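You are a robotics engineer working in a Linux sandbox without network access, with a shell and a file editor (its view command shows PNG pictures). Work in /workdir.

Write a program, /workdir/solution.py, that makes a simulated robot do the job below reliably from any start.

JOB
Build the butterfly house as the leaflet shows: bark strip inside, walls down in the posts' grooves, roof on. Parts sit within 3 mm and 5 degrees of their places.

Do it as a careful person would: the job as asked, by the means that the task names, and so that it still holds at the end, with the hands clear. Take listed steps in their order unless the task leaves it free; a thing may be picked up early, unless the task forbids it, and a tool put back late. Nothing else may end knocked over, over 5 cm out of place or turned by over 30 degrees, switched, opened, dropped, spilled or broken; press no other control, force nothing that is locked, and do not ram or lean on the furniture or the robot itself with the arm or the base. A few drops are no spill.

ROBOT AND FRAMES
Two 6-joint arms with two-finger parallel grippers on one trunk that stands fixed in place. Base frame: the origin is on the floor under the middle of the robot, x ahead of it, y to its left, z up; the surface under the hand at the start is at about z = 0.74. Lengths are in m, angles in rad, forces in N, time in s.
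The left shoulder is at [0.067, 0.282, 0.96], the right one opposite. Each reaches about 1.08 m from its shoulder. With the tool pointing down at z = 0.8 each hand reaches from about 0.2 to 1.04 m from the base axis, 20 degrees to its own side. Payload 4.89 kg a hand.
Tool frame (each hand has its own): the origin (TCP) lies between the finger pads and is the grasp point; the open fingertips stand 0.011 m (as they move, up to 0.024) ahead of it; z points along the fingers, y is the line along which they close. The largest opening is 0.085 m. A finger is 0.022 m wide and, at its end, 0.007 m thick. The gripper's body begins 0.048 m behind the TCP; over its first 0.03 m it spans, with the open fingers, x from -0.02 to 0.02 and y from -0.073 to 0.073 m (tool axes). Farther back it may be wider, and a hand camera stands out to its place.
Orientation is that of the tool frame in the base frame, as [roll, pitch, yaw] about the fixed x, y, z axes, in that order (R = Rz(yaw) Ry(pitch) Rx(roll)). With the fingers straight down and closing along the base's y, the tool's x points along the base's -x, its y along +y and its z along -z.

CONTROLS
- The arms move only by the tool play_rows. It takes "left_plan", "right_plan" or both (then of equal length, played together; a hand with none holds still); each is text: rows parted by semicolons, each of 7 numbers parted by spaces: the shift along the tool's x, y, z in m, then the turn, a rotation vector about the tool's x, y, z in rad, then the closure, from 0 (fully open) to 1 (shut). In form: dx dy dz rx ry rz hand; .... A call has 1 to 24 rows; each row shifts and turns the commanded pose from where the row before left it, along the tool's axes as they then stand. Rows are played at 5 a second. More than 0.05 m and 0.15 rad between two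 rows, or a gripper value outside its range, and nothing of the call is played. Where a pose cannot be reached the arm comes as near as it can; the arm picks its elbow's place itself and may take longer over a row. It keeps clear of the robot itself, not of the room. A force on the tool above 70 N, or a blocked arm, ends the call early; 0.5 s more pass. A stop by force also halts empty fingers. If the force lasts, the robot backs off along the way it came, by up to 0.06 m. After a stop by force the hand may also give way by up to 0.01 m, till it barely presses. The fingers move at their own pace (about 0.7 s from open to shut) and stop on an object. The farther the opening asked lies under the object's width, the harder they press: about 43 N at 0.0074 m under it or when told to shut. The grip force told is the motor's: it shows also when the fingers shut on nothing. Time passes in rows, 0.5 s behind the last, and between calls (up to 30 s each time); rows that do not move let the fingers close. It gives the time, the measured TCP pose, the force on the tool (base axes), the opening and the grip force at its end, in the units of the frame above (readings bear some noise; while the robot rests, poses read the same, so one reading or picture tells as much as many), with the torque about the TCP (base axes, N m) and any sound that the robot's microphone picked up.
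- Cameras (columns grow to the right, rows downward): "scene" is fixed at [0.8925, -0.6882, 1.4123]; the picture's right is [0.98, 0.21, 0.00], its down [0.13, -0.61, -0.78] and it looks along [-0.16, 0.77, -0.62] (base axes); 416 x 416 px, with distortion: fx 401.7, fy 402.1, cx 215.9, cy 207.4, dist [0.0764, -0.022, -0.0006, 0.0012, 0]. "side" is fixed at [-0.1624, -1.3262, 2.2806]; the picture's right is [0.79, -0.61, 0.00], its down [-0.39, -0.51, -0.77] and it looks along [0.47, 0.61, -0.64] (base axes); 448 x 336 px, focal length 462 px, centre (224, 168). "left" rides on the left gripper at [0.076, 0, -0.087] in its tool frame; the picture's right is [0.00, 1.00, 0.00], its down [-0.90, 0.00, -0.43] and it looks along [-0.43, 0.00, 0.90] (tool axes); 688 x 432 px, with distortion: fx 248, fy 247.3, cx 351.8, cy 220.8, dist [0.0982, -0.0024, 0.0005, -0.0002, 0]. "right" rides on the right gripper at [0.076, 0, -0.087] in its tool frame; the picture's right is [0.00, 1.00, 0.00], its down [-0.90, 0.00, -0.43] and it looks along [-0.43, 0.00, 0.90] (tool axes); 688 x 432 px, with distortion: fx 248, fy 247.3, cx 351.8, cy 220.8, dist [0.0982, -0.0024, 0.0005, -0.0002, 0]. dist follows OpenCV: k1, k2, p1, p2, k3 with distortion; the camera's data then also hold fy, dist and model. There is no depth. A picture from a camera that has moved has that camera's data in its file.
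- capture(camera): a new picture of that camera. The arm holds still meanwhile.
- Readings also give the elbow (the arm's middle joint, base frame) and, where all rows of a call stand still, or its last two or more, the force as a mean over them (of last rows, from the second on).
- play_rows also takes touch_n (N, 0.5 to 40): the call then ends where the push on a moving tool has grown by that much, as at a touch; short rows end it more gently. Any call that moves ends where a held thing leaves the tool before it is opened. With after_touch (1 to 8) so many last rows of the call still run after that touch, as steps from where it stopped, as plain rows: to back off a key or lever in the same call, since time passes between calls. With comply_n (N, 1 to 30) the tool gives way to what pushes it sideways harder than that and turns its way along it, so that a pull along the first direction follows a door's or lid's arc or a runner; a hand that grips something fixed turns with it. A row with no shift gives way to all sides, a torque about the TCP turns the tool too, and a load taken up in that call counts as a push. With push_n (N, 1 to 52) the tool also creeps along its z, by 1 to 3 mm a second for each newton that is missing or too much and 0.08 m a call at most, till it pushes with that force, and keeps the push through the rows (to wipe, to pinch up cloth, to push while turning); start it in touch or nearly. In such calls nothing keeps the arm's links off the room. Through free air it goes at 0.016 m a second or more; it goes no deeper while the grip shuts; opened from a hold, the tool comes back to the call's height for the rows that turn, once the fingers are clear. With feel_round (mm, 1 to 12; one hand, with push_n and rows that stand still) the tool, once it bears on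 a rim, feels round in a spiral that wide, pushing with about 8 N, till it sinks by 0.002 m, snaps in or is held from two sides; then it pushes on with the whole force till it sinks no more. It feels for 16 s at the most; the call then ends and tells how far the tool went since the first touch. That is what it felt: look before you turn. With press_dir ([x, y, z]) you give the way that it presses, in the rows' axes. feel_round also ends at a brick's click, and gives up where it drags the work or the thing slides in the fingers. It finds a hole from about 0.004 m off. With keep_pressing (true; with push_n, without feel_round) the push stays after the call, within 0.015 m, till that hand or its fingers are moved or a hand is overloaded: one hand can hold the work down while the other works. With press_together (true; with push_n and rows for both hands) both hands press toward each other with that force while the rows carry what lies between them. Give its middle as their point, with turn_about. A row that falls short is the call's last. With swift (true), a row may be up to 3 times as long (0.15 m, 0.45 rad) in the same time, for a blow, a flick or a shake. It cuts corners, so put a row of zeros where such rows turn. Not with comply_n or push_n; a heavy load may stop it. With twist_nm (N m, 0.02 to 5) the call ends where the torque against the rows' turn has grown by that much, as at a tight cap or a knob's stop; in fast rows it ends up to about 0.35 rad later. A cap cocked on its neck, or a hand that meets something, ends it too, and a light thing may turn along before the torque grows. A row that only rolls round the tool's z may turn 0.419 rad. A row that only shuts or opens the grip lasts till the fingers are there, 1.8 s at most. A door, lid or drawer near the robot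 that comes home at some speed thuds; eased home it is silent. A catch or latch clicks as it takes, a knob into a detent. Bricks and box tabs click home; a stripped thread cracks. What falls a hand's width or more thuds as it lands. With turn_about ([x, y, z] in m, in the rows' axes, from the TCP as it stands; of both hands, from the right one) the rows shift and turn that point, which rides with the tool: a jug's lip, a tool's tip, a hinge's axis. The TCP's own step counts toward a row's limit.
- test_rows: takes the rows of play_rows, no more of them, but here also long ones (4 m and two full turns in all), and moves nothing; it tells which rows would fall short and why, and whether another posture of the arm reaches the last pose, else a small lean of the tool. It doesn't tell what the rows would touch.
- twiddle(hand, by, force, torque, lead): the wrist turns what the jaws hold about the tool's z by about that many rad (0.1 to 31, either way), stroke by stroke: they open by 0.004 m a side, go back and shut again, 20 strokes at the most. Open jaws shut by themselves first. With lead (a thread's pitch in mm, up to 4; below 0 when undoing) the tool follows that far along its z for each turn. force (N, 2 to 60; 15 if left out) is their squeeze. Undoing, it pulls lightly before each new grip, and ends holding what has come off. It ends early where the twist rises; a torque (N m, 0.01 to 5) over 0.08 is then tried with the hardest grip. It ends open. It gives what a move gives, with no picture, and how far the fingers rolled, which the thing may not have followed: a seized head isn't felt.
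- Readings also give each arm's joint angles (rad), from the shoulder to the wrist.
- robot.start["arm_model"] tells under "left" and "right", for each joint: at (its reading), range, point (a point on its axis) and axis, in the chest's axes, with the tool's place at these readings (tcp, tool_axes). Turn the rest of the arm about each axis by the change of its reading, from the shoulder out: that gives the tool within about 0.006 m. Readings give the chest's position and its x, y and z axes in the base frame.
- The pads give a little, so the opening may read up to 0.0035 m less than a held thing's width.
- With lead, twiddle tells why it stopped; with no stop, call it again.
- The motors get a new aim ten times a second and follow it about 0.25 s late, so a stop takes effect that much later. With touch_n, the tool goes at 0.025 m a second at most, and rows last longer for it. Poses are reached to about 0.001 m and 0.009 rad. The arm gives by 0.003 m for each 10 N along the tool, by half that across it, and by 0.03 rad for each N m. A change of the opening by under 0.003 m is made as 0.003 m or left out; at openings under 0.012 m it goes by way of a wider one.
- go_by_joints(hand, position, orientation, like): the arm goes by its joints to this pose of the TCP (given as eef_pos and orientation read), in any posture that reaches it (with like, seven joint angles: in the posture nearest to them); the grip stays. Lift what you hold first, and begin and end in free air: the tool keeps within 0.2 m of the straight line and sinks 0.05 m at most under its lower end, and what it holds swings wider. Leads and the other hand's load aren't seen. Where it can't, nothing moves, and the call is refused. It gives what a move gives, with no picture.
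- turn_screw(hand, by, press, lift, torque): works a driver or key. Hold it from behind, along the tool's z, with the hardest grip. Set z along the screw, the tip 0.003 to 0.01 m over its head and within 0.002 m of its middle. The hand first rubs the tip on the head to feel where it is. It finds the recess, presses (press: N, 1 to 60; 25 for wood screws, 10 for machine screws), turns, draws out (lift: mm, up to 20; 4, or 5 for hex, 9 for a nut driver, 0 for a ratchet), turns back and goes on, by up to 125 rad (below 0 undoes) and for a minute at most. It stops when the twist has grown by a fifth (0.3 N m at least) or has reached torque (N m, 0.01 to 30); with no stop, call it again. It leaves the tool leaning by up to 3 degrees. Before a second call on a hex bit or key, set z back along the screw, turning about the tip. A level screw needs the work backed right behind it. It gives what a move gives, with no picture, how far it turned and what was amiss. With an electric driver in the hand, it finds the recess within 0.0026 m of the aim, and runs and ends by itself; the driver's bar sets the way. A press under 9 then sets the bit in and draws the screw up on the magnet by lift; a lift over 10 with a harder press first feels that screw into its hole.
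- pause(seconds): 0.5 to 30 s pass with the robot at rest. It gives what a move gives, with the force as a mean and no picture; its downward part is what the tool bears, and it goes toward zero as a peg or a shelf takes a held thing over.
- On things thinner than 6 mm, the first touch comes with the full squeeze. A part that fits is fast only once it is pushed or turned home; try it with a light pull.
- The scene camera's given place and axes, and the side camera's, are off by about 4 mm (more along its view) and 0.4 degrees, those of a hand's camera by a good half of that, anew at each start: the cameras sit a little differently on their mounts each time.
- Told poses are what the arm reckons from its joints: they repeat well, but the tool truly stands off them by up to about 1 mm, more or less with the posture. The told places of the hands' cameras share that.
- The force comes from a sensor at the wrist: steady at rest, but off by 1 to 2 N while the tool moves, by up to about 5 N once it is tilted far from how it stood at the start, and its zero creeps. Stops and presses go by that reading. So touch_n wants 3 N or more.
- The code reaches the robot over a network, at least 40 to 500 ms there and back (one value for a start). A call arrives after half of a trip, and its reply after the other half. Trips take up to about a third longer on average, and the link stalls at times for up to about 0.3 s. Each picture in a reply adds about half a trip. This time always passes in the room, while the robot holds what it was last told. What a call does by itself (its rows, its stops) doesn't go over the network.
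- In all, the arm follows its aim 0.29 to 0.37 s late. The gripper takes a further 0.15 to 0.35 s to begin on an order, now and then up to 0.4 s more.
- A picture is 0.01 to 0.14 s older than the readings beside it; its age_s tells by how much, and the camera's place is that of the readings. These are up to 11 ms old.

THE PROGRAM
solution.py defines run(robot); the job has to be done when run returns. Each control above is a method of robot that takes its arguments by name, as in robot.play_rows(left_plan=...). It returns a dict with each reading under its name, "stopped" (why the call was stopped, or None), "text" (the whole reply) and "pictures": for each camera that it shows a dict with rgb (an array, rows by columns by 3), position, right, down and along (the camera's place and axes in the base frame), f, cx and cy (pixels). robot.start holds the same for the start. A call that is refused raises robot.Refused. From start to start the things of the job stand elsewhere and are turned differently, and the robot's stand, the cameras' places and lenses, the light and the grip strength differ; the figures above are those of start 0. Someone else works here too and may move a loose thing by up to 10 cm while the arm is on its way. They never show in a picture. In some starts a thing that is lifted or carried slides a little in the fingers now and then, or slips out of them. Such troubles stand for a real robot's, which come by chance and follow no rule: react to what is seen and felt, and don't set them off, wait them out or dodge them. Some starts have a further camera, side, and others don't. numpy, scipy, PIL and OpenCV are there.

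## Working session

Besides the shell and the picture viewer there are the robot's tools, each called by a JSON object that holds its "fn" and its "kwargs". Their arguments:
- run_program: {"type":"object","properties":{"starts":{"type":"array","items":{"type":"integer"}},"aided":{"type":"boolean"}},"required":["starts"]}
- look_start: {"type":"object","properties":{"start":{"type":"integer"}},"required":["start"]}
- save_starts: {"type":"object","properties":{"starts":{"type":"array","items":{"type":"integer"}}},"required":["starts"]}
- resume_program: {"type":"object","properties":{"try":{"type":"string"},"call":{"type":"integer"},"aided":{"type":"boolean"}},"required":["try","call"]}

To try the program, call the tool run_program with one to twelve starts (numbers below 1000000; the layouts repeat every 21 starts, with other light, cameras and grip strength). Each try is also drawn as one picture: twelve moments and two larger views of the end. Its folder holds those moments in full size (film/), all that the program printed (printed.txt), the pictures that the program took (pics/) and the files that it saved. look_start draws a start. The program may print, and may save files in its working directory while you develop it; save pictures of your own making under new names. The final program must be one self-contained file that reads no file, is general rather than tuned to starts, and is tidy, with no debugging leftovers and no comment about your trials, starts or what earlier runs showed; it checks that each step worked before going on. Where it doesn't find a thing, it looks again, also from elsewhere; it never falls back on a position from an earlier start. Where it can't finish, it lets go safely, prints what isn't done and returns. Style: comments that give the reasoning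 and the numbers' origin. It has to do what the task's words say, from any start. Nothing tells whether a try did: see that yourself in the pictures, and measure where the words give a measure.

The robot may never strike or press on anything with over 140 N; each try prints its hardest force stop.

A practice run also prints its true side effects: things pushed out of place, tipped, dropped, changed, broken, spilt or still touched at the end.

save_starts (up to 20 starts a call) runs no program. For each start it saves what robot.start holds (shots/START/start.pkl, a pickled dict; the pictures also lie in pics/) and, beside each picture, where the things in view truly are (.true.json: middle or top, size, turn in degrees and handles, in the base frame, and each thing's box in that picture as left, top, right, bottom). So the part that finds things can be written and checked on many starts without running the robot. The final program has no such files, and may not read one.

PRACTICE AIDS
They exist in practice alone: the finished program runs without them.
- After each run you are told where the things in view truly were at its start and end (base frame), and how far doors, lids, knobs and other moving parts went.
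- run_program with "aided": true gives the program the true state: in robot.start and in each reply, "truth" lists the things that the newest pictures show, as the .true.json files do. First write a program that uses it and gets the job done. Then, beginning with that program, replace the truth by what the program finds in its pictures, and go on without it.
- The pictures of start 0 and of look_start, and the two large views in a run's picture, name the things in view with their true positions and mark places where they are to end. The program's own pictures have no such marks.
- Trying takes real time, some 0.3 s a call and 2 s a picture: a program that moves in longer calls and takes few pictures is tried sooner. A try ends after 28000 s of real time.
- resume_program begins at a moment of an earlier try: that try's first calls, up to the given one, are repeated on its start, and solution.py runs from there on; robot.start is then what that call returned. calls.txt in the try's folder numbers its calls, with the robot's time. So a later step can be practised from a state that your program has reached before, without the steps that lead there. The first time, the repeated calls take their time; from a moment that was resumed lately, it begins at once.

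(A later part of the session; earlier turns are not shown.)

```bash
cd /workdir; ls; wc -l src/*.py dev/*; cat dev/build.sh; cat src/a_head.py src/b_parts.py
```

```text
__pycache__
dev
pics
runs
shots
solution.py
src
start0
tmp
  129 src/a_head.py
  101 src/b_parts.py
   96 src/c_kin.py
  202 src/d_plan.py
  290 src/e_vision.py
   93 src/f_arm.py
  112 src/f_insert.py
  288 src/g_job.py
    2 dev/build.sh
   31 dev/collect.py
   63 dev/data.py
    7 dev/ed.py
   43 dev/feas.py
   18 dev/layouts.py
   61 dev/mini.py
    9 dev/mont.py
   13 dev/moved.py
   32 dev/rec.py
   17 dev/show.py
   32 dev/tools.py
 1639 total
#!/bin/bash
cd /workdir; cat src/[a-z]_*.py > solution.py; [ "$1" = final ] || cat dev/rec.py >> solution.py; python -m py_compile solution.py && wc -l solution.py
"""Build the butterfly house with two arms and their hand cameras.

The order is the leaflet's: the bark strip into the floor board's slot, four posts with
their grooves facing each other, the blue wall, the two green ones, the yellow one, the roof.

Every part is handled in the same way. It is found by its colour in several pictures and
located to a fraction of a millimetre by fitting its edges. A planner chooses the arm and
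the slant of the grip that reach both the part and its seat without touching anything.
Over the seat one more picture shows both the seat and how the part lies in the fingers.
The fits are tighter than the arm is exact, so a part goes in tilted, one corner first.

Poses are 4 x 4 matrices in the base frame; lengths are in m and angles in rad.
"""
import itertools

import cv2
import numpy as np
from scipy.spatial import Delaunay
from scipy.spatial.transform import Rotation

MM = 0.001
DEG = np.pi / 180
UP = np.array([0.0, 0.0, 1.0])
TABLE_Z = 0.74


class Trouble(Exception):
    """A step did not work; the text says what was seen or felt."""


# ----------------------------------------------------------------------------- geometry

def shift(x=0.0, y=0.0, z=0.0):
    pose = np.eye(4)
    pose[:3, 3] = x, y, z
    return pose


def turn(x=0.0, y=0.0, z=0.0):
    """The pose that turns by this rotation vector."""
    pose = np.eye(4)
    pose[:3, :3] = Rotation.from_rotvec([x, y, z]).as_matrix()
    return pose


def twist(six):
    return shift(*six[:3]) @ turn(*six[3:])


def untwist(pose):
    return np.r_[pose[:3, 3], Rotation.from_matrix(pose[:3, :3]).as_rotvec()]


def inv(pose):
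    return np.linalg.inv(pose)


def apply(pose, points):
    return points @ pose[:3, :3].T + pose[:3, 3]


def unit(vectors):
    return vectors / np.maximum(np.linalg.norm(vectors, axis=-1, keepdims=True), 1e-12)


def between(a, b, step, turn_step=0.12):
    """Poses along the straight way from a (left out) to b."""
    way = b[:3, 3] - a[:3, 3]
    spin = untwist(inv(a) @ b)[3:]
    n = int(max(1, np.ceil(np.linalg.norm(way) / step), np.ceil(np.linalg.norm(spin) / turn_step)))
    return [shift(*way * i / n) @ a @ turn(*spin * i / n) for i in range(1, n + 1)]


class Boxes:
    """A set of boxes: the poses of their middles and their half sizes."""

    def __init__(self, poses, halves):
        self.poses = np.reshape(poses, (-1, 4, 4))
        self.halves = np.reshape(halves, (-1, 3))

    @staticmethod
    def spanning(*spans):
        """Boxes from (x0, x1, y0, y1, z0, z1) in mm."""
        spans = np.reshape(spans, (-1, 3, 2)) * MM
        return Boxes([shift(*s.mean(1)) for s in spans], np.ptp(spans, axis=2) / 2)

    @staticmethod
    def joined(sets):
        sets = [Boxes([], []), *sets]
        return Boxes(np.concatenate([s.poses for s in sets]),
                     np.concatenate([s.halves for s in sets]))

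    def at(self, poses):
        """These boxes carried to one pose, or to each of several."""
        poses = np.reshape(poses, (-1, 1, 4, 4))
        return Boxes(poses @ self.poses, np.tile(self.halves, (len(poses), 1)))

    def bounds(self):
        """Lower and upper corners of each box's upright bounding box."""
        reach = np.einsum('nij,nj->ni', np.abs(self.poses[:, :3, :3]), self.halves)
        return self.poses[:, :3, 3] - reach, self.poses[:, :3, 3] + reach

    def gap(self, other, far=0.03):
        """The least distance to the other boxes (by separating axes), at most far."""
        (low, high), (other_low, other_high) = self.bounds(), other.bounds()
        apart = np.maximum(low[:, None] - other_high, other_low - high[:, None]).max(2)
        i, j = np.nonzero(apart < far)
        if not len(i):
            return far
        a, b = self.poses[i, :3, :3].swapaxes(1, 2), other.poses[j, :3, :3].swapaxes(1, 2)
        crossed = np.cross(a[:, :, None], b[:, None]).reshape(-1, 9, 3)
        axes = unit(np.concatenate([a, b, crossed + 1e-6 * a[:, :1]], 1))
        offset = other.poses[j, :3, 3] - self.poses[i, :3, 3]
        gaps = (np.abs(axes @ offset[..., None]) - np.abs(axes @ a.swapaxes(1, 2)) @ self.halves[i, :, None]
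                - np.abs(axes @ b.swapaxes(1, 2)) @ other.halves[j, :, None])
        return min(far, gaps.max(1).min())

    def hide(self, eye, points, grow=0.0):
        """For each point: does a box, grown by this much, lie between it and the eye?"""
        hidden = np.zeros(len(points), bool)
        for pose, half in zip(inv(self.poses), self.halves + grow):
            start = apply(pose, eye)
            ray = apply(pose, points) - start
            ray[np.abs(ray) < 1e-9] = 1e-9
            a, b = (-half - start) / ray, (half - start) / ray
            enter, leave = np.minimum(a, b).max(1), np.maximum(a, b).min(1)
            hidden |= (0 < enter) & (enter < leave) & (enter < 1)
        return hidden


# ----------------------------------------------------------------------------- the kit

def rectangle(width, depth, x=0, y=0):
    return [(x + i * width / 2, y + j * depth / 2) for i, j in ((-1, -1), (1, -1), (1, 1), (-1, 1))]


def prism(outline, bottom, top):
    """The edges of an upright prism (outline anticlockwise, mm): ends, and both faces' normals."""
    corners = np.c_[outline, np.zeros(len(outline))] * MM
    ahead = np.roll(corners, -1, 0)
    sides = unit(np.cross(ahead - corners, UP))
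    low, high = bottom * MM * UP, top * MM * UP
    edges = []
    for a, b, side, before in zip(corners, ahead, sides, np.roll(sides, 1, 0)):
        edges += [(a + high, b + high, UP, side), (a + low, b + low, -UP, side),
                  (a + low, a + high, before, side)]
    return edges


def rim(outline, height):
    """The edges of a hole's mouth in a top face."""
    return [(a, b, UP, UP) for a, b, _, _ in prism(outline, 0, height)[::3]]


class Kind:
    """The shape of one kind of part. Its frame has z up and the origin under its middle.

    The first of its solids is its body. holds are the ways to grip it, each as (turn about z in
    degrees, width between the pads, height of the TCP, cost); draw is the lift that frees it.
    """

    def __init__(self, solids, edges, symmetry, holds=(), peg=None, draw=10):
        self.solids = Boxes.spanning(*solids)
        self.turns = [turn(z=2 * np.pi * k / symmetry) for k in range(symmetry)]
        self.holds, self.peg, self.draw = holds, peg, draw * MM
        # Short edges get the denser samples: they alone fix a slim part along its length.
        # None lies right at an end, where other edges meet it.
        samples = []
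        for a, b, one, other in edges:
            length = np.linalg.norm(b - a)
            count = round(2.2 * np.sqrt(length / MM))
            for s in np.linspace(1.2 * MM, length - 1.2 * MM, count):
                samples.append((a + (b - a) * s / length, (b - a) / count, one, other))
        self.points, self.steps, self.face_a, self.face_b = np.swapaxes(samples, 0, 1)
        self.crisp = np.abs((self.face_a * self.face_b).sum(1) - 0.5) > 0.4  # square edges and rims


# All sizes are in mm, measured on the kit. Holes and slots are 15 deep and leave about 0.3 a
# side; the grooves, in a post's +x and +y faces, are 7.2 wide for walls of 6.
CORNER = 45 * MM
POST_OUTLINE = [(-12, -12), (12, -12), (12, -3.6), (5, -3.6), (5, 3.6), (12, 3.6),
                (12, 12), (3.6, 12), (3.6, 5), (-3.6, 5), (-3.6, 12), (-12, 12)]
BARK_RIDGES = [(-14, -7), (14, -7), (20, -5.7), (20, 5.7), (14, 7), (-14, 7), (-20, 5.7), (-20, -5.7)]
BOARD = Kind([(-75, 75, -75, 75, 0, 20)],
             prism(rectangle(150, 150), 0, 20) + rim(rectangle(33.6, 10), 20)
             + [edge for x, y in rectangle(90, 90) for edge in rim(rectangle(15.6, 15.6, x, y), 20)], 2)
POST_HOLDER = Kind([(-140, 140, -35, 35, 0, 30)], prism(rectangle(280, 70), 0, 30), 2)
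WALL_HOLDER = Kind([(-115, 115, -75, 75, 0, 30)], prism(rectangle(230, 150), 0, 30), 2)
# The pads reach 24 mm beyond the TCP, so each grip covers the top 20 to 30 mm of its part.
BARK = Kind([(-20, 20, -6, 6, 15, 105), (-16.5, 16.5, -4.7, 4.7, 0, 15)],
            prism(BARK_RIDGES, 20, 102)[2::3] + prism(rectangle(40, 11.6), 15, 105)[::3]
            + prism(rectangle(33, 9.4), 0, 15)[1::3], 2,
            [(0, 12, 98, 0), (180, 12, 98, 0), (90, 40, 96, 1.5), (270, 40, 96, 1.5)], peg=(33, 9.4))
POST = Kind([(-12, 12, -12, 12, 15, 135), (-7.5, 7.5, -7.5, 7.5, 0, 15)], prism(POST_OUTLINE, 15, 135), 1,
            [(about, 24, 127, 0) for about in range(0, 360, 90)], peg=(15, 15), draw=22)
# A wall that faces the arm from far off can only be reached by its two ends.
WALL = Kind([(-39.5, 39.5, -3, 3, 0, 119)], prism(rectangle(79, 6), 0, 119), 2,
            [(0, 6, 118, 0), (180, 6, 118, 0), (90, 79, 111, 6), (270, 79, 111, 6)], draw=30)
# The roof: eaves, plug, two steps that enclose the pyramid, and the round knob.
ROOF = Kind([(-72, 72, -72, 72, 12, 18), (-41, 41, -41, 41, 0, 12), (-50, 50, -50, 50, 18, 33),
             (-28, 28, -28, 28, 33, 45), (-11, 11, -11, 11, 45, 77)], prism(rectangle(144, 144), 12, 18), 4,
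            [(about, 23.7, 80, 0) for about in range(0, 360, 15)])
POSTS_IN_HOLDER = [shift(x * MM, 0, 15 * MM) for x in (-115, -60, -5, 50)]
WALL_SLOT_HEIGHT = 8 * MM


def corner_seat(k):
    """A post's seat on the board; turned like this its grooves face both neighbours."""
    return turn(z=k * np.pi / 2) @ shift(-CORNER, -CORNER, 5 * MM)


def side_seat(k):
    """A wall's seat on the board; sides 0 and 2 run along the slot."""
    return turn(z=k * np.pi / 2) @ shift(0, -CORNER, 20 * MM)


BARK_SEAT = shift(z=5 * MM)
ROOF_SEAT = shift(z=128 * MM)  # the eaves lie on the posts, 140 over the table


class Part:
    """One thing on the table. Once it is seated it goes with the board."""

    def __init__(self, name, kind, colour, pose=None):
        self.name, self.kind, self.colour, self.pose = name, kind, colour, pose
        self.seat = None

    def boxes(self):
        return self.kind.solids.at(self.pose)
```

```bash
cd /workdir; cat src/c_kin.py src/d_plan.py
```

```text
# ----------------------------------------------------------------------------- the arm's shape

# Lengths of the links, from robot.start["arm_model"].
UPPER_ARM, FOREARM, WRIST_OUT, WRIST_AHEAD, WRIST_TO_TCP = 0.425, 0.392, 0.134, 0.1, 0.242
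STRETCH = 0.808   # shoulder to wrist at the most: nearer to the full 0.817 the elbow is too slow
ROLL = 2.95       # the last joint ends at 3.05
HAND_DOWN = turn(y=np.pi)
CAMERA = np.array([0.076, 0, -0.087])  # in the tool frame
OPEN = 0.085      # the jaws' widest opening


def hand_boxes(opening):
    """Fingers, their linkages, body, wrist, camera and the box opposite it, in the tool frame."""
    inner = opening / MM / 2
    tip = np.interp(opening, [0.015, 0.04, 0.065, 0.085], [24, 21.5, 17, 11])
    spans = [(-20, 20, -73, 73, -100, -48), (-40, 40, -40, 40, -290, -78),
             (36, 98, -20, 20, -125, -82), (-58, -30, -20, 20, -122, -83)]
    for side in (1, -1):
        spans += [(-11, 11, side * inner, side * (inner + 13), tip - 40, tip),
                  (-16, 16, side * inner, side * (inner + 33), tip - 75, tip - 37)]
    return Boxes.spanning(*spans)


class Linkage:
    """Kinematics of one arm, with its elbow up and the tool pointing more or less down.

    A posture is (pan, wrist's radius, wrist's height, pitch, sideways lean, roll). The wrist's
    reach is a disc in radius and height, so every blend of two good postures is good too.
    """

    def __init__(self, shoulder):
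        self.shoulder = np.asarray(shoulder, float)
        self.sideways = -np.sign(shoulder[1]) * WRIST_OUT

    @staticmethod
    def _plane(pan):
        zero = np.zeros_like(pan)
        return np.stack([np.cos(pan), np.sin(pan), zero], -1), np.stack([-np.sin(pan), np.cos(pan), zero], -1)

    def postures(self, poses):
        poses = np.reshape(poses, (-1, 4, 4))
        x, z = poses[:, :3, 0], poses[:, :3, 2]
        centre = poses[:, :3, 3] - WRIST_TO_TCP * z - self.shoulder
        distance = np.maximum(np.hypot(centre[:, 0], centre[:, 1]), WRIST_OUT)
        pan = np.arctan2(centre[:, 1], centre[:, 0]) - np.arcsin(self.sideways / distance)
        out, left = self._plane(pan)
        ahead = unit(np.cross(z, left))
        wrist = centre - WRIST_AHEAD * ahead
        return np.stack([pan, (wrist * out).sum(1), wrist[:, 2], np.arctan2(ahead[:, 2], (ahead * out).sum(1)),
                         np.arcsin((z * left).sum(1)),
                         np.arctan2((x * np.cross(ahead, z)).sum(1), -(x * ahead).sum(1))], 1)

    def _joints(self, postures):
        pan, radius, height, pitch = postures.T[:4]
        out, left = self._plane(pan)
        wrist = self.shoulder + radius[:, None] * out + height[:, None] * UP
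        ahead = np.cos(pitch)[:, None] * out + np.sin(pitch)[:, None] * UP
        return out, left, wrist, ahead

    def poses(self, postures):
        postures = np.reshape(postures, (-1, 6))
        _, left, wrist, ahead = self._joints(postures)
        lean, roll = postures[:, 4:5], postures[:, 5:6]
        z = np.cos(lean) * np.cross(left, ahead) + np.sin(lean) * left
        x = np.sin(roll) * np.cross(ahead, z) - np.cos(roll) * ahead
        tcp = wrist + self.sideways * left + WRIST_AHEAD * ahead + WRIST_TO_TCP * z
        return self._frames(x, np.cross(z, x), z, tcp)

    @staticmethod
    def _frames(x, y, z, origin):
        frames = np.tile(np.eye(4), (len(x), 1, 1))
        frames[:, :3] = np.stack([x, y, z, origin], -1)
        return frames

    def spare(self, poses):
        """How much reach is left at the worst of these neighbouring poses; below 0: none."""
        postures = self.postures(poses)
        roll = postures[:, 5]
        if np.abs(roll).max() > ROLL or np.ptp(roll) > np.pi or np.abs(postures[:, 3:5]).max() > 65 * DEG:
            return -1.0
        return STRETCH - np.hypot(postures[:, 1], postures[:, 2]).max()

    def boxes(self, poses):
        """The wrist's housings and the forearm at these tool poses."""
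        postures = self.postures(poses)
        out, left, wrist, ahead = self._joints(postures)
        stretch = np.clip(np.hypot(postures[:, 1], postures[:, 2]), 0.1, UPPER_ARM + FOREARM)
        slope = np.arctan2(postures[:, 2], postures[:, 1]) - np.arccos(
            np.clip((stretch ** 2 + FOREARM ** 2 - UPPER_ARM ** 2) / (2 * stretch * FOREARM), -1, 1))
        along = np.cos(slope)[:, None] * out + np.sin(slope)[:, None] * UP
        housing = self._frames(ahead, left, np.cross(ahead, left), wrist + self.sideways * left + 0.04 * ahead)
        forearm = self._frames(along, left, np.cross(along, left),
                               wrist + self.sideways / 4 * left - 0.17 * along)
        return Boxes(np.r_[housing, forearm], np.repeat([(0.1, 0.055, 0.055), (0.22, 0.085, 0.055)], len(out), 0))


# ----------------------------------------------------------------------------- planning

TABLE = Boxes([shift(1.0, 0.0, TABLE_Z - 0.1)], [(0.6, 1.5, 0.1)])
MARGIN = 4 * MM        # least gap between the robot and a thing that it isn't to touch
SLACK = 10 * MM        # the jaws are this much wider than a part while they pass over it
STAND_OFF = 65 * MM    # a part is looked at from this far back along the fingers
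STAGING_COST = 12      # dearer plans give way to setting the part down and gripping it anew
PEG_RISE = 2.1 * MM    # a tilted peg's far edges stand this much over its lowest corner
WALL_TILT = 6.5 * DEG  # lifts one end of a wall by 9 mm


class Entry:
    """The way into a seat: the part leans so that one corner of its lower end goes in first.

    side gives the signs of that corner's x and y. Poses are the part's, in the seat's frame.
    """

    def __init__(self, kind, side):
        self.side = np.array(side, float)
        if kind.peg:
            size = np.array(kind.peg) * MM
            self.tilt, self.depth = np.arcsin(PEG_RISE / size), 15 * MM
        elif kind is WALL:
            size = np.array([79, 0]) * MM
            self.tilt, self.depth = np.array([WALL_TILT, 0]), 120 * MM
        else:
            size = np.zeros(2)
            self.tilt, self.depth = np.zeros(2), 12 * MM
        self.hover = (30 if kind.peg else 16) * MM  # height over the mouth for the last look
        self.corner = np.r_[self.side * size / 2, 0]

    def pose(self, height, out=0.0, lean=1.0):
        """The corner this high over the mouth and this far outward of its own place."""
        tilt = lean * self.side * self.tilt
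        return (shift(*self.corner + np.r_[self.side * out, self.depth + height])
                @ turn(-tilt[1], tilt[0]) @ shift(*-self.corner))


def entries(kind):
    """The ways in, each with a cost. A post pushes the loose board a little on its way in;
    along the board's diagonal that doesn't turn it, and pulling is steadier than shoving."""
    if kind is POST:
        sides = {(-1, -1): 0, (1, 1): 0.3, (1, -1): 1, (-1, 1): 1}
    elif kind is BARK:
        sides = dict.fromkeys(rectangle(2, 2), 0)
    elif kind is WALL:
        sides = {(1, 0): 0, (-1, 0): 0}
    else:
        sides = {(0, 0): 0}
    return [(Entry(kind, side), cost) for side, cost in sides.items()]


class Grip:
    """The tool's pose in a part's frame, and the part's width between the pads."""

    def __init__(self, pose, width, cost=0.0):
        self.pose, self.width, self.cost = pose, width, cost
        self.opening = min(width + SLACK, OPEN)
        # Fingers on a wall's ends would meet the posts; it is let go this high and slides home.
        self.early = 30 * MM if width > 0.07 else 0.0


def grips(kind):
    """Grips on a part's top end. The pads lie flat on two faces and the hand may slant about
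    the line between them, which lengthens the reach by up to 0.16 m. A slant of about 15
    degrees with the camera underneath gives the best view of the part's lower end."""
    for (about, width, height, cost), slant in itertools.product(kind.holds, range(-50, 51, 5)):
        pose = shift(z=height * MM) @ turn(z=about * DEG) @ turn(y=-slant * DEG) @ HAND_DOWN
        yield Grip(pose, width * MM, cost + ((slant - 15) / 30) ** 2 + (slant < 0))


class Planner:
    """Checks an arm's poses against its reach and against the things on the table.

    The leaflet and the tins are not among those things: they stand behind the parts and the
    leaflet leans away, while at that distance a hand can only come from the robot's side.
    """

    def __init__(self, linkage, things):
        self.linkage = linkage
        self.things = Boxes.joined([thing.boxes() for thing in things])
        self.room = Boxes.joined([self.things, TABLE])

    def gap(self, poses, opening, load=None):
        moving = Boxes.joined([hand_boxes(opening)] + ([load] if load else []))
        return Boxes.joined([moving.at(poses), self.linkage.boxes(poses)]).gap(self.room)

    def route(self, start, goal, opening, load=None):
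        """Poses from start to goal: up, over the top of everything, and down. None if blocked."""
        ends = self.linkage.postures([start, goal])
        moving = Boxes.joined([hand_boxes(opening)] + ([load] if load else []))
        ceiling = max(self.things.bounds()[1][:, 2].max(initial=0), TABLE_Z + 0.15) + 0.02
        for extra in np.arange(0, 0.16, 0.03):
            tops = ends.copy()
            for top, pose in zip(tops, (start, goal)):
                top[2] += max(0, ceiling + extra - moving.at(pose).bounds()[0][:, 2].min())
                top[1] = min(top[1], np.sqrt(STRETCH ** 2 - top[2] ** 2))
            rise, over, fall = (self.linkage.poses(np.linspace(a, b, 2 + int(np.abs((b - a) / [
                0.015, 0.012, 0.012, 0.04, 0.04, 0.06]).max()))) for a, b in zip([ends[0], *tops], [*tops, ends[1]]))
            if moving.at(over).bounds()[0][:, 2].min() > ceiling - 0.005:
                poses = np.r_[rise[1:], over[1:], fall[1:]]
                # An end may itself be nearer to something than MARGIN; no way can mend that.
                needed = min(MARGIN, self.gap([start, goal], opening, load) - 1 * MM)
                return poses if self.gap(poses, opening, load) >= needed else None
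        return None

    def cost(self, poses, opening):
        """Less reach to spare and narrower gaps cost more; inf if it can't be done."""
        spare = self.linkage.spare(poses)
        if spare < 0:
            return np.inf
        gap = self.gap(poses, opening)
        if gap < MARGIN:
            return np.inf
        return max(0, 1 - spare / 0.02) + max(0, 1 - gap / 0.012)

    def pick_cost(self, kind, pose, grip):
        """Of taking a part from this pose, or of setting it down there."""
        tool = pose @ grip.pose
        return self._leave_cost(tool, grip, shift(z=kind.draw) @ tool)

    def _leave_cost(self, tool, grip, *more):
        """Of the way between a part and the stand-off, where the jaws open wide for the camera."""
        back = tool @ shift(z=-STAND_OFF)
        cost = self.cost([tool, tool @ shift(z=-STAND_OFF / 2), back, *more], grip.opening)
        return cost if np.isinf(cost) or self.gap([back], OPEN) > MARGIN else np.inf

    def seat_cost(self, kind, seat, grip):
        """The cheapest (cost, turn, entry) for this grip, over the part's equal turns."""
        best = (np.inf, None, None)
        for spin in kind.turns:
            cost = self._leave_cost(seat @ spin @ shift(z=grip.early) @ grip.pose, grip)
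            for entry, extra in entries(kind):
                if cost + extra < best[0]:
                    way = [entry.pose(entry.hover), entry.pose(-4 * MM), entry.pose(-8 * MM, lean=0)]
                    total = cost + extra + self.cost(seat @ spin @ way @ grip.pose, grip.width)
                    if total < best[0]:
                        best = (total, spin, entry)
        return best


class Plan:
    """Who takes which part how, and the seat (in the board's frame) or table pose it goes to."""

    def __init__(self, cost=np.inf, part=None, arm=None, grip=None, seat=None, entry=None, spot=None):
        self.cost, self.part, self.arm, self.grip = cost, part, arm, grip
        self.seat, self.entry, self.spot = seat, entry, spot


def direct_plan(arms, part, seat, board, things):
    """The cheapest way to take a part from where it is straight to a seat."""
    best = Plan()
    for arm in arms:
        planner = Planner(arm.linkage, things)
        for grip in sorted(grips(part.kind), key=lambda grip: grip.cost):
            if grip.cost >= best.cost:
                break
            cost = grip.cost + planner.pick_cost(part.kind, part.pose, grip)
            if cost < best.cost:
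                more, spin, entry = planner.seat_cost(part.kind, board.pose @ seat, grip)
                if cost + more < best.cost:
                    best = Plan(cost + more, part, arm, grip, seat @ spin, entry)
    return best


def free_spots(things):
    """Places on the table well clear of all things. They lie among them, so not off the table."""
    corners = np.concatenate([apply(t.pose, t.kind.points)[:, :2] for t in things])
    spots = np.mgrid[0.5:1.0:0.02, -0.4:0.4:0.02].reshape(2, -1).T
    spots = spots[Delaunay(corners).find_simplex(spots) >= 0]
    boxes = Boxes.joined([t.boxes() for t in things])
    pillar = Boxes.spanning((-1, 1, -1, 1, 0, 200))
    room = np.array([pillar.at(shift(x, y, TABLE_Z)).gap(boxes, 0.07) for x, y in spots])
    chosen = []
    for spot in spots[room > 0.035][np.argsort(np.linalg.norm(spots - (0.7, 0), axis=1)[room > 0.035]
                                               - 4 * room[room > 0.035])]:
        if all(np.linalg.norm(spot - other) > 0.06 for other in chosen):
            chosen.append(spot)
    return chosen[:6]


def staging_plan(arms, part, seat, board, things):
    """A way to stand a part on the table where another grip or the other arm can carry on."""
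    planners = [Planner(arm.linkage, things) for arm in arms]
    picks = [(grip.cost + planner.pick_cost(part.kind, part.pose, grip), arm, planner, grip)
             for arm, planner in zip(arms, planners) for grip in grips(part.kind)]
    picks = sorted((pick for pick in picks if np.isfinite(pick[0])), key=lambda pick: pick[0])[:40]
    best = Plan()
    for (x, y), yaw in itertools.product(free_spots(things), np.arange(0, 360 / len(part.kind.turns), 30)):
        spot = shift(x, y, TABLE_Z) @ turn(z=yaw * DEG)
        first = Plan()
        for (cost, arm, planner, grip), spin in itertools.product(picks, part.kind.turns):
            if cost < min(first.cost, best.cost):
                cost += planner.pick_cost(part.kind, spot @ spin, grip)
                if cost < first.cost:
                    first = Plan(cost, part, arm, grip, spot=spot @ spin)
        if first.cost < best.cost:
            first.cost += direct_plan(arms, Part(part.name, part.kind, part.colour, spot), seat, board, things).cost
            best = min(best, first, key=lambda plan: plan.cost)
    return best
```

```bash
cd /workdir; cat src/e_vision.py
```

```text
# ----------------------------------------------------------------------------- pictures

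# Colours as log(R/G), log(G/B) and log brightness with the table's grey taken as 1:
# the middle of each, then its spread over light and shade.
COLOURS = {
    'grey': ((0.0, 0.0, 0.0), (0.03, 0.03, 0.6)),
    'black': ((0.02, 0.02, -1.4), (0.08, 0.08, 0.3)),
    'white': ((0.055, 0.09, 0.0), (0.035, 0.045, 0.6)),
    'tan': ((0.19, 0.34, 0.0), (0.045, 0.07, 0.4)),
    'orange': ((0.34, 0.38, -0.05), (0.055, 0.07, 0.3)),
    'brown': ((0.35, 0.32, -1.15), (0.08, 0.09, 0.35)),
    'red': ((0.85, 0.12, -0.3), (0.2, 0.07, 0.4)),
    'yellow': ((0.25, 1.0, -0.25), (0.1, 0.25, 0.4)),
    'green': ((-0.44, 0.4, -0.45), (0.12, 0.1, 0.4)),
    'blue': ((-0.33, -0.37, -0.35), (0.1, 0.1, 0.4)),
}


def sample(image, pixels):
    """The image's values at these places (column, row), between pixels too."""
    flat = np.reshape(pixels, (-1, 2)).astype(np.float32)
    rows = np.resize(flat, (len(flat) // 512 + 1, 512, 2))
    values = cv2.remap(image, rows, None, cv2.INTER_LINEAR, borderMode=cv2.BORDER_REPLICATE)
    return values.reshape(-1, *image.shape[2:])[:len(flat)].reshape(pixels.shape[:-1] + image.shape[2:])


class Picture:
    """A picture of a hand camera, with the hand as it stood."""

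    def __init__(self, shot, arm):
        self.arm, self.tool = arm, arm.pose
        self.hand = hand_boxes(arm.opening).at(arm.pose)
        u, _, v = np.linalg.svd(np.column_stack([shot['right'], shot['down'], shot['along']]))
        self.told = shift(*shot['position'])
        self.told[:3, :3] = u @ v
        self.focal = np.array([shot['f'], shot.get('fy', shot['f'])])
        self.centre = np.array([shot['cx'], shot['cy']]) - 0.5
        self.distortion = np.array(shot.get('dist', np.zeros(5)), float)
        rgb = shot['rgb'].astype(np.float32)
        self.size = np.array(rgb.shape[1::-1])
        self.clear = self._clear_of_hand()
        self.rgb = cv2.GaussianBlur(rgb / self._table_colour(rgb), (0, 0), 0.6)
        red, green, blue = np.moveaxis(np.log(self.rgb + 0.08), -1, 0)
        tone = np.stack([red - green, green - blue, (red + green + blue) / 3], -1)
        likeness = {name: np.exp(-0.5 * (((tone - middle) / spread) ** 2).sum(-1))
                    for name, (middle, spread) in COLOURS.items()}
        total = sum(likeness.values()) + 1e-4  # the small rest stands for any other colour
        self.share = {name: (value / total).astype(np.float32) for name, value in likeness.items()}

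    @property
    def camera(self):
        return self.told @ self.arm.mount

    def project(self, points, camera=None):
        """Pixels of base-frame points; what is behind or far beside the camera lands outside."""
        local = apply(inv(self.camera if camera is None else camera), points)
        x, y = np.moveaxis(np.clip(local[..., :2] / np.maximum(local[..., 2:], 1e-4), -2.5, 2.5), -1, 0)
        k1, k2, p1, p2, k3 = self.distortion
        r2 = x * x + y * y
        radial = 1 + r2 * (k1 + r2 * (k2 + r2 * k3))
        return np.stack([x * radial + 2 * p1 * x * y + p2 * (r2 + 2 * x * x),
                         y * radial + 2 * p2 * x * y + p1 * (r2 + 2 * y * y)], -1) * self.focal + self.centre

    def shows(self, points):
        """Which points are in the picture and not behind the hand."""
        pixels = self.project(points)
        shown = ((pixels > 4) & (pixels < self.size - 5)).all(1)
        shown[shown] = ~self.hand.hide(self.camera[:3, 3], points[shown])
        return shown

    def _clear_of_hand(self):
        """An image that is 1 where the camera sees past the hand and 0 there and at the border."""
        pixels = np.moveaxis(np.mgrid[1.5:self.size[1]:4, 1.5:self.size[0]:4][::-1], 0, -1)
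        rays = cv2.undistortPoints((pixels.reshape(-1, 1, 2) - self.centre) / self.focal, np.eye(3), self.distortion)
        shown = self.shows(apply(self.camera, np.c_[rays[:, 0], np.ones(len(rays))]))
        return cv2.resize(shown.reshape(pixels.shape[:2]).astype(np.float32), tuple(self.size.tolist()))

    def _table_colour(self, rgb):
        """The table is grey, so its colour takes out the light's strength and cast."""
        points = np.mgrid[0.62:1.1:0.01, -0.7:0.7:0.01, TABLE_Z:1:1].reshape(3, -1).T
        colours = sample(rgb, self.project(points[self.shows(points)])) + 1
        grey = colours[(colours.max(1) < 1.35 * colours.min(1)) & (colours.min(1) > 40)]
        return np.median(grey if len(grey) > 20 else rgb.reshape(-1, 3), 0)


def search(pictures, colour, footprint, heights, near=None, count=1):
    """Where an upright block of this colour and footprint stands: [(score, x, y, yaw)], best first.

    A point inside the block has its colour in every picture. A picture that shows the table or
    a flat thing there speaks strongly against it; any other colour may just stand in front.
    These votes are summed over the heights, mapped on the table and matched with the footprint.
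    """
    cell = 3 * MM
    x0, x1, y0, y1 = (0.5, 1.15, -0.75, 0.75) if near is None else np.repeat(near[:2], 2) + [-0.28, 0.28, -0.28, 0.28]
    grid = np.moveaxis(np.mgrid[x0:x1:cell, y0:y1:cell], 0, -1)
    votes = np.zeros((grid.size // 2, 2), np.float32)
    for picture in pictures:
        own = picture.share[colour]
        low = sum(picture.share[name] for name in ('grey', 'tan', 'orange', 'red') if name != colour)
        say = np.dstack([own, own + 3 * low + 0.3 * (1 - own - low)]) * picture.clear[..., None]
        for height in heights:
            points = np.c_[grid.reshape(-1, 2), np.full(len(votes), TABLE_Z + height)]
            votes += sample(say, picture.project(points)) / len(heights)
    found = (votes[:, 0] / (votes[:, 1] + 0.07 * len(pictures))).reshape(grid.shape[:2])
    half, border = np.array(footprint) / 2, 12 * MM
    reach = int((np.linalg.norm(half) + 2 * border) / cell)
    offsets = np.moveaxis(np.mgrid[-reach:reach + 1, -reach:reach + 1], 0, -1) * cell
    yaws = np.arange(0, 90 if half[0] == half[1] else 180, 4) * DEG
    scores = []
    for yaw in yaws:
        beyond = (np.abs(offsets @ turn(z=yaw)[:2, :2]) - half).max(-1)
        inside, ring = np.clip(0.5 - beyond / cell, 0, 1), (beyond > cell) & (beyond < cell + border)
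        scores.append(cv2.filter2D(found, -1, inside / inside.sum() - ring / ring.sum(),
                                   borderType=cv2.BORDER_CONSTANT))
    best, which = np.max(scores, 0), np.argmax(scores, 0)
    places = []
    for _ in range(count):
        i = np.unravel_index(best.argmax(), best.shape)
        places.append((best[i], *grid[i], yaws[which[i]]))
        best[np.linalg.norm(grid - grid[i], axis=-1) < max(half.max(), 0.03)] = -1
    return places


class Trace:
    """A part's visible edges in one picture, and the picture's own edges near each of them.

    For each sample point: offsets (px, along the edge's normal) and strengths (0 to 1) of up to
    four edges in the picture, and slope, the px by which it moves per m of the point's motion.
    """

    def __init__(self, picture, part, blockers, window):
        kind, eye, axes = part.kind, picture.camera[:3, 3], part.pose[:3, :3]
        points = apply(part.pose, kind.points)
        a, b = kind.face_a @ axes.T, kind.face_b @ axes.T
        facing_a, facing_b = ((face * unit(eye - points)).sum(1) for face in (a, b))
        outline = facing_a * facing_b < 0
        # A face seen nearly edge-on blurs its two edges into one; only the outer one is kept.
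        keep = (outline | kind.crisp & (np.minimum(facing_a, facing_b) > 0.12)) & picture.shows(points)
        pixels = picture.project(points)
        motion = np.stack([picture.project(points + 0.1 * MM * axis) - pixels for axis in np.eye(3)], -1) / (0.1 * MM)
        along = np.einsum('nij,nj->ni', motion, kind.steps @ axes.T)
        # Where the view crowds the samples, they are thinned out evenly to one in 2 px.
        keep &= np.linalg.norm(along, axis=1) / 2 > np.arange(len(points)) * 0.618 % 1
        keep[keep] = ~(blockers.hide(eye, points[keep], 1 * MM) | part.boxes().hide(eye, points[keep], -1 * MM))
        self.points, self.pixels, self.outline = points[keep], pixels[keep], outline[keep]
        motion, along = motion[keep], unit(along[keep])
        outward = np.where((facing_a > facing_b)[:, None], b, a)[keep]
        self.normal = along[:, ::-1] * [1, -1]
        self.normal[np.einsum('ni,nij,nj->n', self.normal, motion, outward) < 0] *= -1
        self.slope = np.einsum('ni,nij->nj', self.normal, motion)

        steps = np.arange(-window - 2, window + 2.1, 0.5)
        line = self.pixels[:, None] + steps[:, None] * self.normal[:, None]
        rgb = sum(sample(picture.rgb, line + k * along[:, None]) for k in (-1.2, 0, 1.2)) / 3
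        own = sample(picture.share[part.colour], line)
        change = np.linalg.norm(rgb[:, 2:] - rgb[:, :-2], axis=-1)
        before, here, after = change[:, 2:-4], change[:, 3:-3], change[:, 4:-2]
        inner, outer = own[:, :-8], own[:, 8:]  # the part's colour 2 px to either side
        coloured = np.where(self.outline[:, None], inner * (1 - 0.5 * outer), np.maximum(inner, outer))
        strength = (here >= before) * (here > after) * here ** 2 / (here ** 2 + 0.06 ** 2) * (0.15 + 0.85 * coloured)
        offset = steps[4:-4] + 0.25 * (after - before) / np.maximum(2 * here - before - after, 1e-6)
        strongest = np.argsort(-strength, 1)[:, :4]
        self.strengths = np.take_along_axis(strength, strongest, 1)
        self.offsets = np.take_along_axis(np.clip(offset, -99, 99), strongest, 1)

    def rows(self, frame):
        """px per unit of a twist of the part about this frame."""
        slope = self.slope @ frame[:3, :3]
        return np.c_[slope, np.cross(apply(inv(frame), self.points), slope)]


def matches(offsets, strengths, predicted, width):
    """For each sample the offset of the edge that suits the prediction best, and how well."""
    value = strengths * np.exp(-0.5 * ((offsets - predicted[:, None]) / width) ** 2)
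    best = np.arange(len(value)), value.argmax(1)
    return offsets[best], value[best]


def solve(rows, traces, start, widths):
    """Robust least squares for unknowns of unit prior spread that stand at start now.

    Samples of one edge share their errors, so each counts as good to 1 px only.
    """
    offsets, strengths = (np.concatenate([getattr(t, name) for t in traces]) for name in ('offsets', 'strengths'))
    step = np.zeros(len(start))
    for width in widths:
        offset, weight = matches(offsets, strengths, rows @ step, width)
        step = np.linalg.solve((rows.T * weight) @ rows + np.eye(len(step)), rows.T @ (weight * offset) - start)
    return step


def fit(pictures, parts, things, spread, frame=None):
    """Move these parts, as one body, till their edges lie on the pictures' edges.

    spread is how far off they may be (three shifts, three turns) in the axes of frame, by
    default the base's at the first part. Gives the share of their edges that was found.
    A seventh unknown swells the outline, else blur that widens it would pass for nearness.
    """
    frame = shift(*parts[0].pose[:3, 3]) if frame is None else frame
    spread, first = np.array(spread), [part.pose for part in parts]
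    blockers = [Boxes.joined([t.boxes() for t in things if t is not part]) for part in parts]
    random = np.random.default_rng(0)
    state, support = np.zeros(7), 0.0
    for window in (16, 6, 3):
        traces = [Trace(picture, part, others, window)
                  for picture in pictures for part, others in zip(parts, blockers)]
        if sum(len(t.points) for t in traces) < 12:
            return 0.0
        rows = np.concatenate([np.c_[t.rows(frame) * spread, 0.4 * t.outline] for t in traces])
        offsets, strengths = (np.concatenate([getattr(t, name) for t in traces]) for name in ('offsets', 'strengths'))
        if window == 16:
            # Parallel edges lie close together, so whole poses are tried first, ever nearer to the best.
            some = random.permutation(len(rows))[:250]
            tries = np.zeros((30, 7))
            for scatter, width in ((1.2, 2.0), (0.5, 1.4), (0.2, 1.0)):
                tries = np.r_[tries, np.repeat(tries, 40, 0) + scatter * random.normal(size=(1200, 7))]
                miss = (tries @ rows[some].T)[..., None] - offsets[some]
                score = (strengths[some] * np.exp(-0.5 * (miss / width) ** 2)).max(2).mean(1)
                tries = tries[np.argsort(0.002 * (tries ** 2).sum(1) - score)[:30]]
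            state = tries[0]
        else:
            state[6] = 0
            step = solve(rows, traces, state, (1.5, 1.2, 1.0, 0.8) if window == 6 else (0.8, 0.7, 0.7))
            support = matches(offsets, strengths, rows @ step, 1.0)[1].mean()
            state = state + step
        for part, pose in zip(parts, first):
            part.pose = frame @ twist(state[:6] * spread) @ inv(frame) @ pose
    return support


def contrasts(pictures, part, things, points):
    """How much each of these points on a part's top differs in colour from the last one."""
    points = apply(part.pose, np.array(points) * MM)
    others = Boxes.joined([t.boxes() for t in things if t is not part])
    total = np.zeros(len(points) - 1)
    for picture in pictures:
        eye = picture.camera[:3, 3]
        if picture.shows(points).all() and not others.hide(eye, points).any():
            colours = sample(picture.rgb, picture.project(points))
            # The nearer and the more square-on the top is seen, the more the picture counts.
            weight = max(0, (eye - points[-1]) @ part.pose[:3, 2]) / np.linalg.norm(eye - points[-1]) ** 3
            total += weight * np.linalg.norm(colours[:-1] - colours[-1], axis=1)
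    return total


def turn_to_grooves(pictures, post, things):
    """Turn a post's pose by quarters so that its grooves are where its top shows two notches."""
    notch = contrasts(pictures, post, things,
                      [(8.5, 0, 135), (0, 8.5, 135), (-8.5, 0, 135), (0, -8.5, 135), (0, 0, 135)])
    post.pose = post.pose @ turn(z=(notch + np.roll(notch, -1)).argmax() * np.pi / 2)


def turn_to_slot(pictures, board, things):
    """Turn the board's pose by a quarter if its dark slot runs the other way."""
    dark = contrasts(pictures, board, things, [(12, 0, 20), (0, 12, 20), (-12, 0, 20), (0, -12, 20), (20, 20, 20)])
    note('slot %s' % dark.round(1))
    board.pose = board.pose @ turn(z=(dark + np.roll(dark, 2)).argmax() * np.pi / 2)


def calibrate(pictures, parts, things):
    """Find how the cameras sit on their mounts, along with these parts' places on the table.

    The pictures must be taken with the hands turned in different ways.
    """
    arms = list(dict.fromkeys(picture.arm for picture in pictures))
    spreads = np.array([[2 * MM, 2 * MM, 4 * MM] + [0.3 * DEG] * 3] * len(arms)  # mounts, as stated
                       + [[0.4 * MM] * 3 + [0.03 * DEG] * 3] * len(pictures)   # the arm's own error
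                       + [[5 * MM, 5 * MM, 0, 0, 0, 5 * DEG]] * len(parts))
    state = np.zeros_like(spreads)
    state[:len(arms)] = [untwist(arm.mount) for arm in arms] / spreads[:len(arms)]
    told, first = [picture.told for picture in pictures], [part.pose for part in parts]
    for window, widths in ((9, (4, 3, 2, 1.5)), (4, (1.5, 1.2, 1.0)), (3, (0.8, 0.7))):
        traces, rows = [], []
        for (i, picture), (j, part) in itertools.product(enumerate(pictures), enumerate(parts)):
            trace = Trace(picture, part, Boxes.joined([t.boxes() for t in things if t is not part]), window)
            row = np.zeros((len(trace.points), *spreads.shape))
            row[:, arms.index(picture.arm)] = row[:, len(arms) + i] = -trace.rows(picture.camera)
            row[:, len(arms) + len(pictures) + j] = trace.rows(part.pose)
            traces.append(trace)
            rows.append((row * spreads).reshape(-1, spreads.size))
        state += solve(np.concatenate(rows), traces, state.ravel(), widths).reshape(-1, 6)
        twists = iter(map(twist, state * spreads))
        for arm in arms:
            arm.mount = next(twists)
        for picture, pose in zip(pictures, told):
            picture.told = pose @ next(twists)
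        for part, pose in zip(parts, first):
            part.pose = pose @ next(twists)
```

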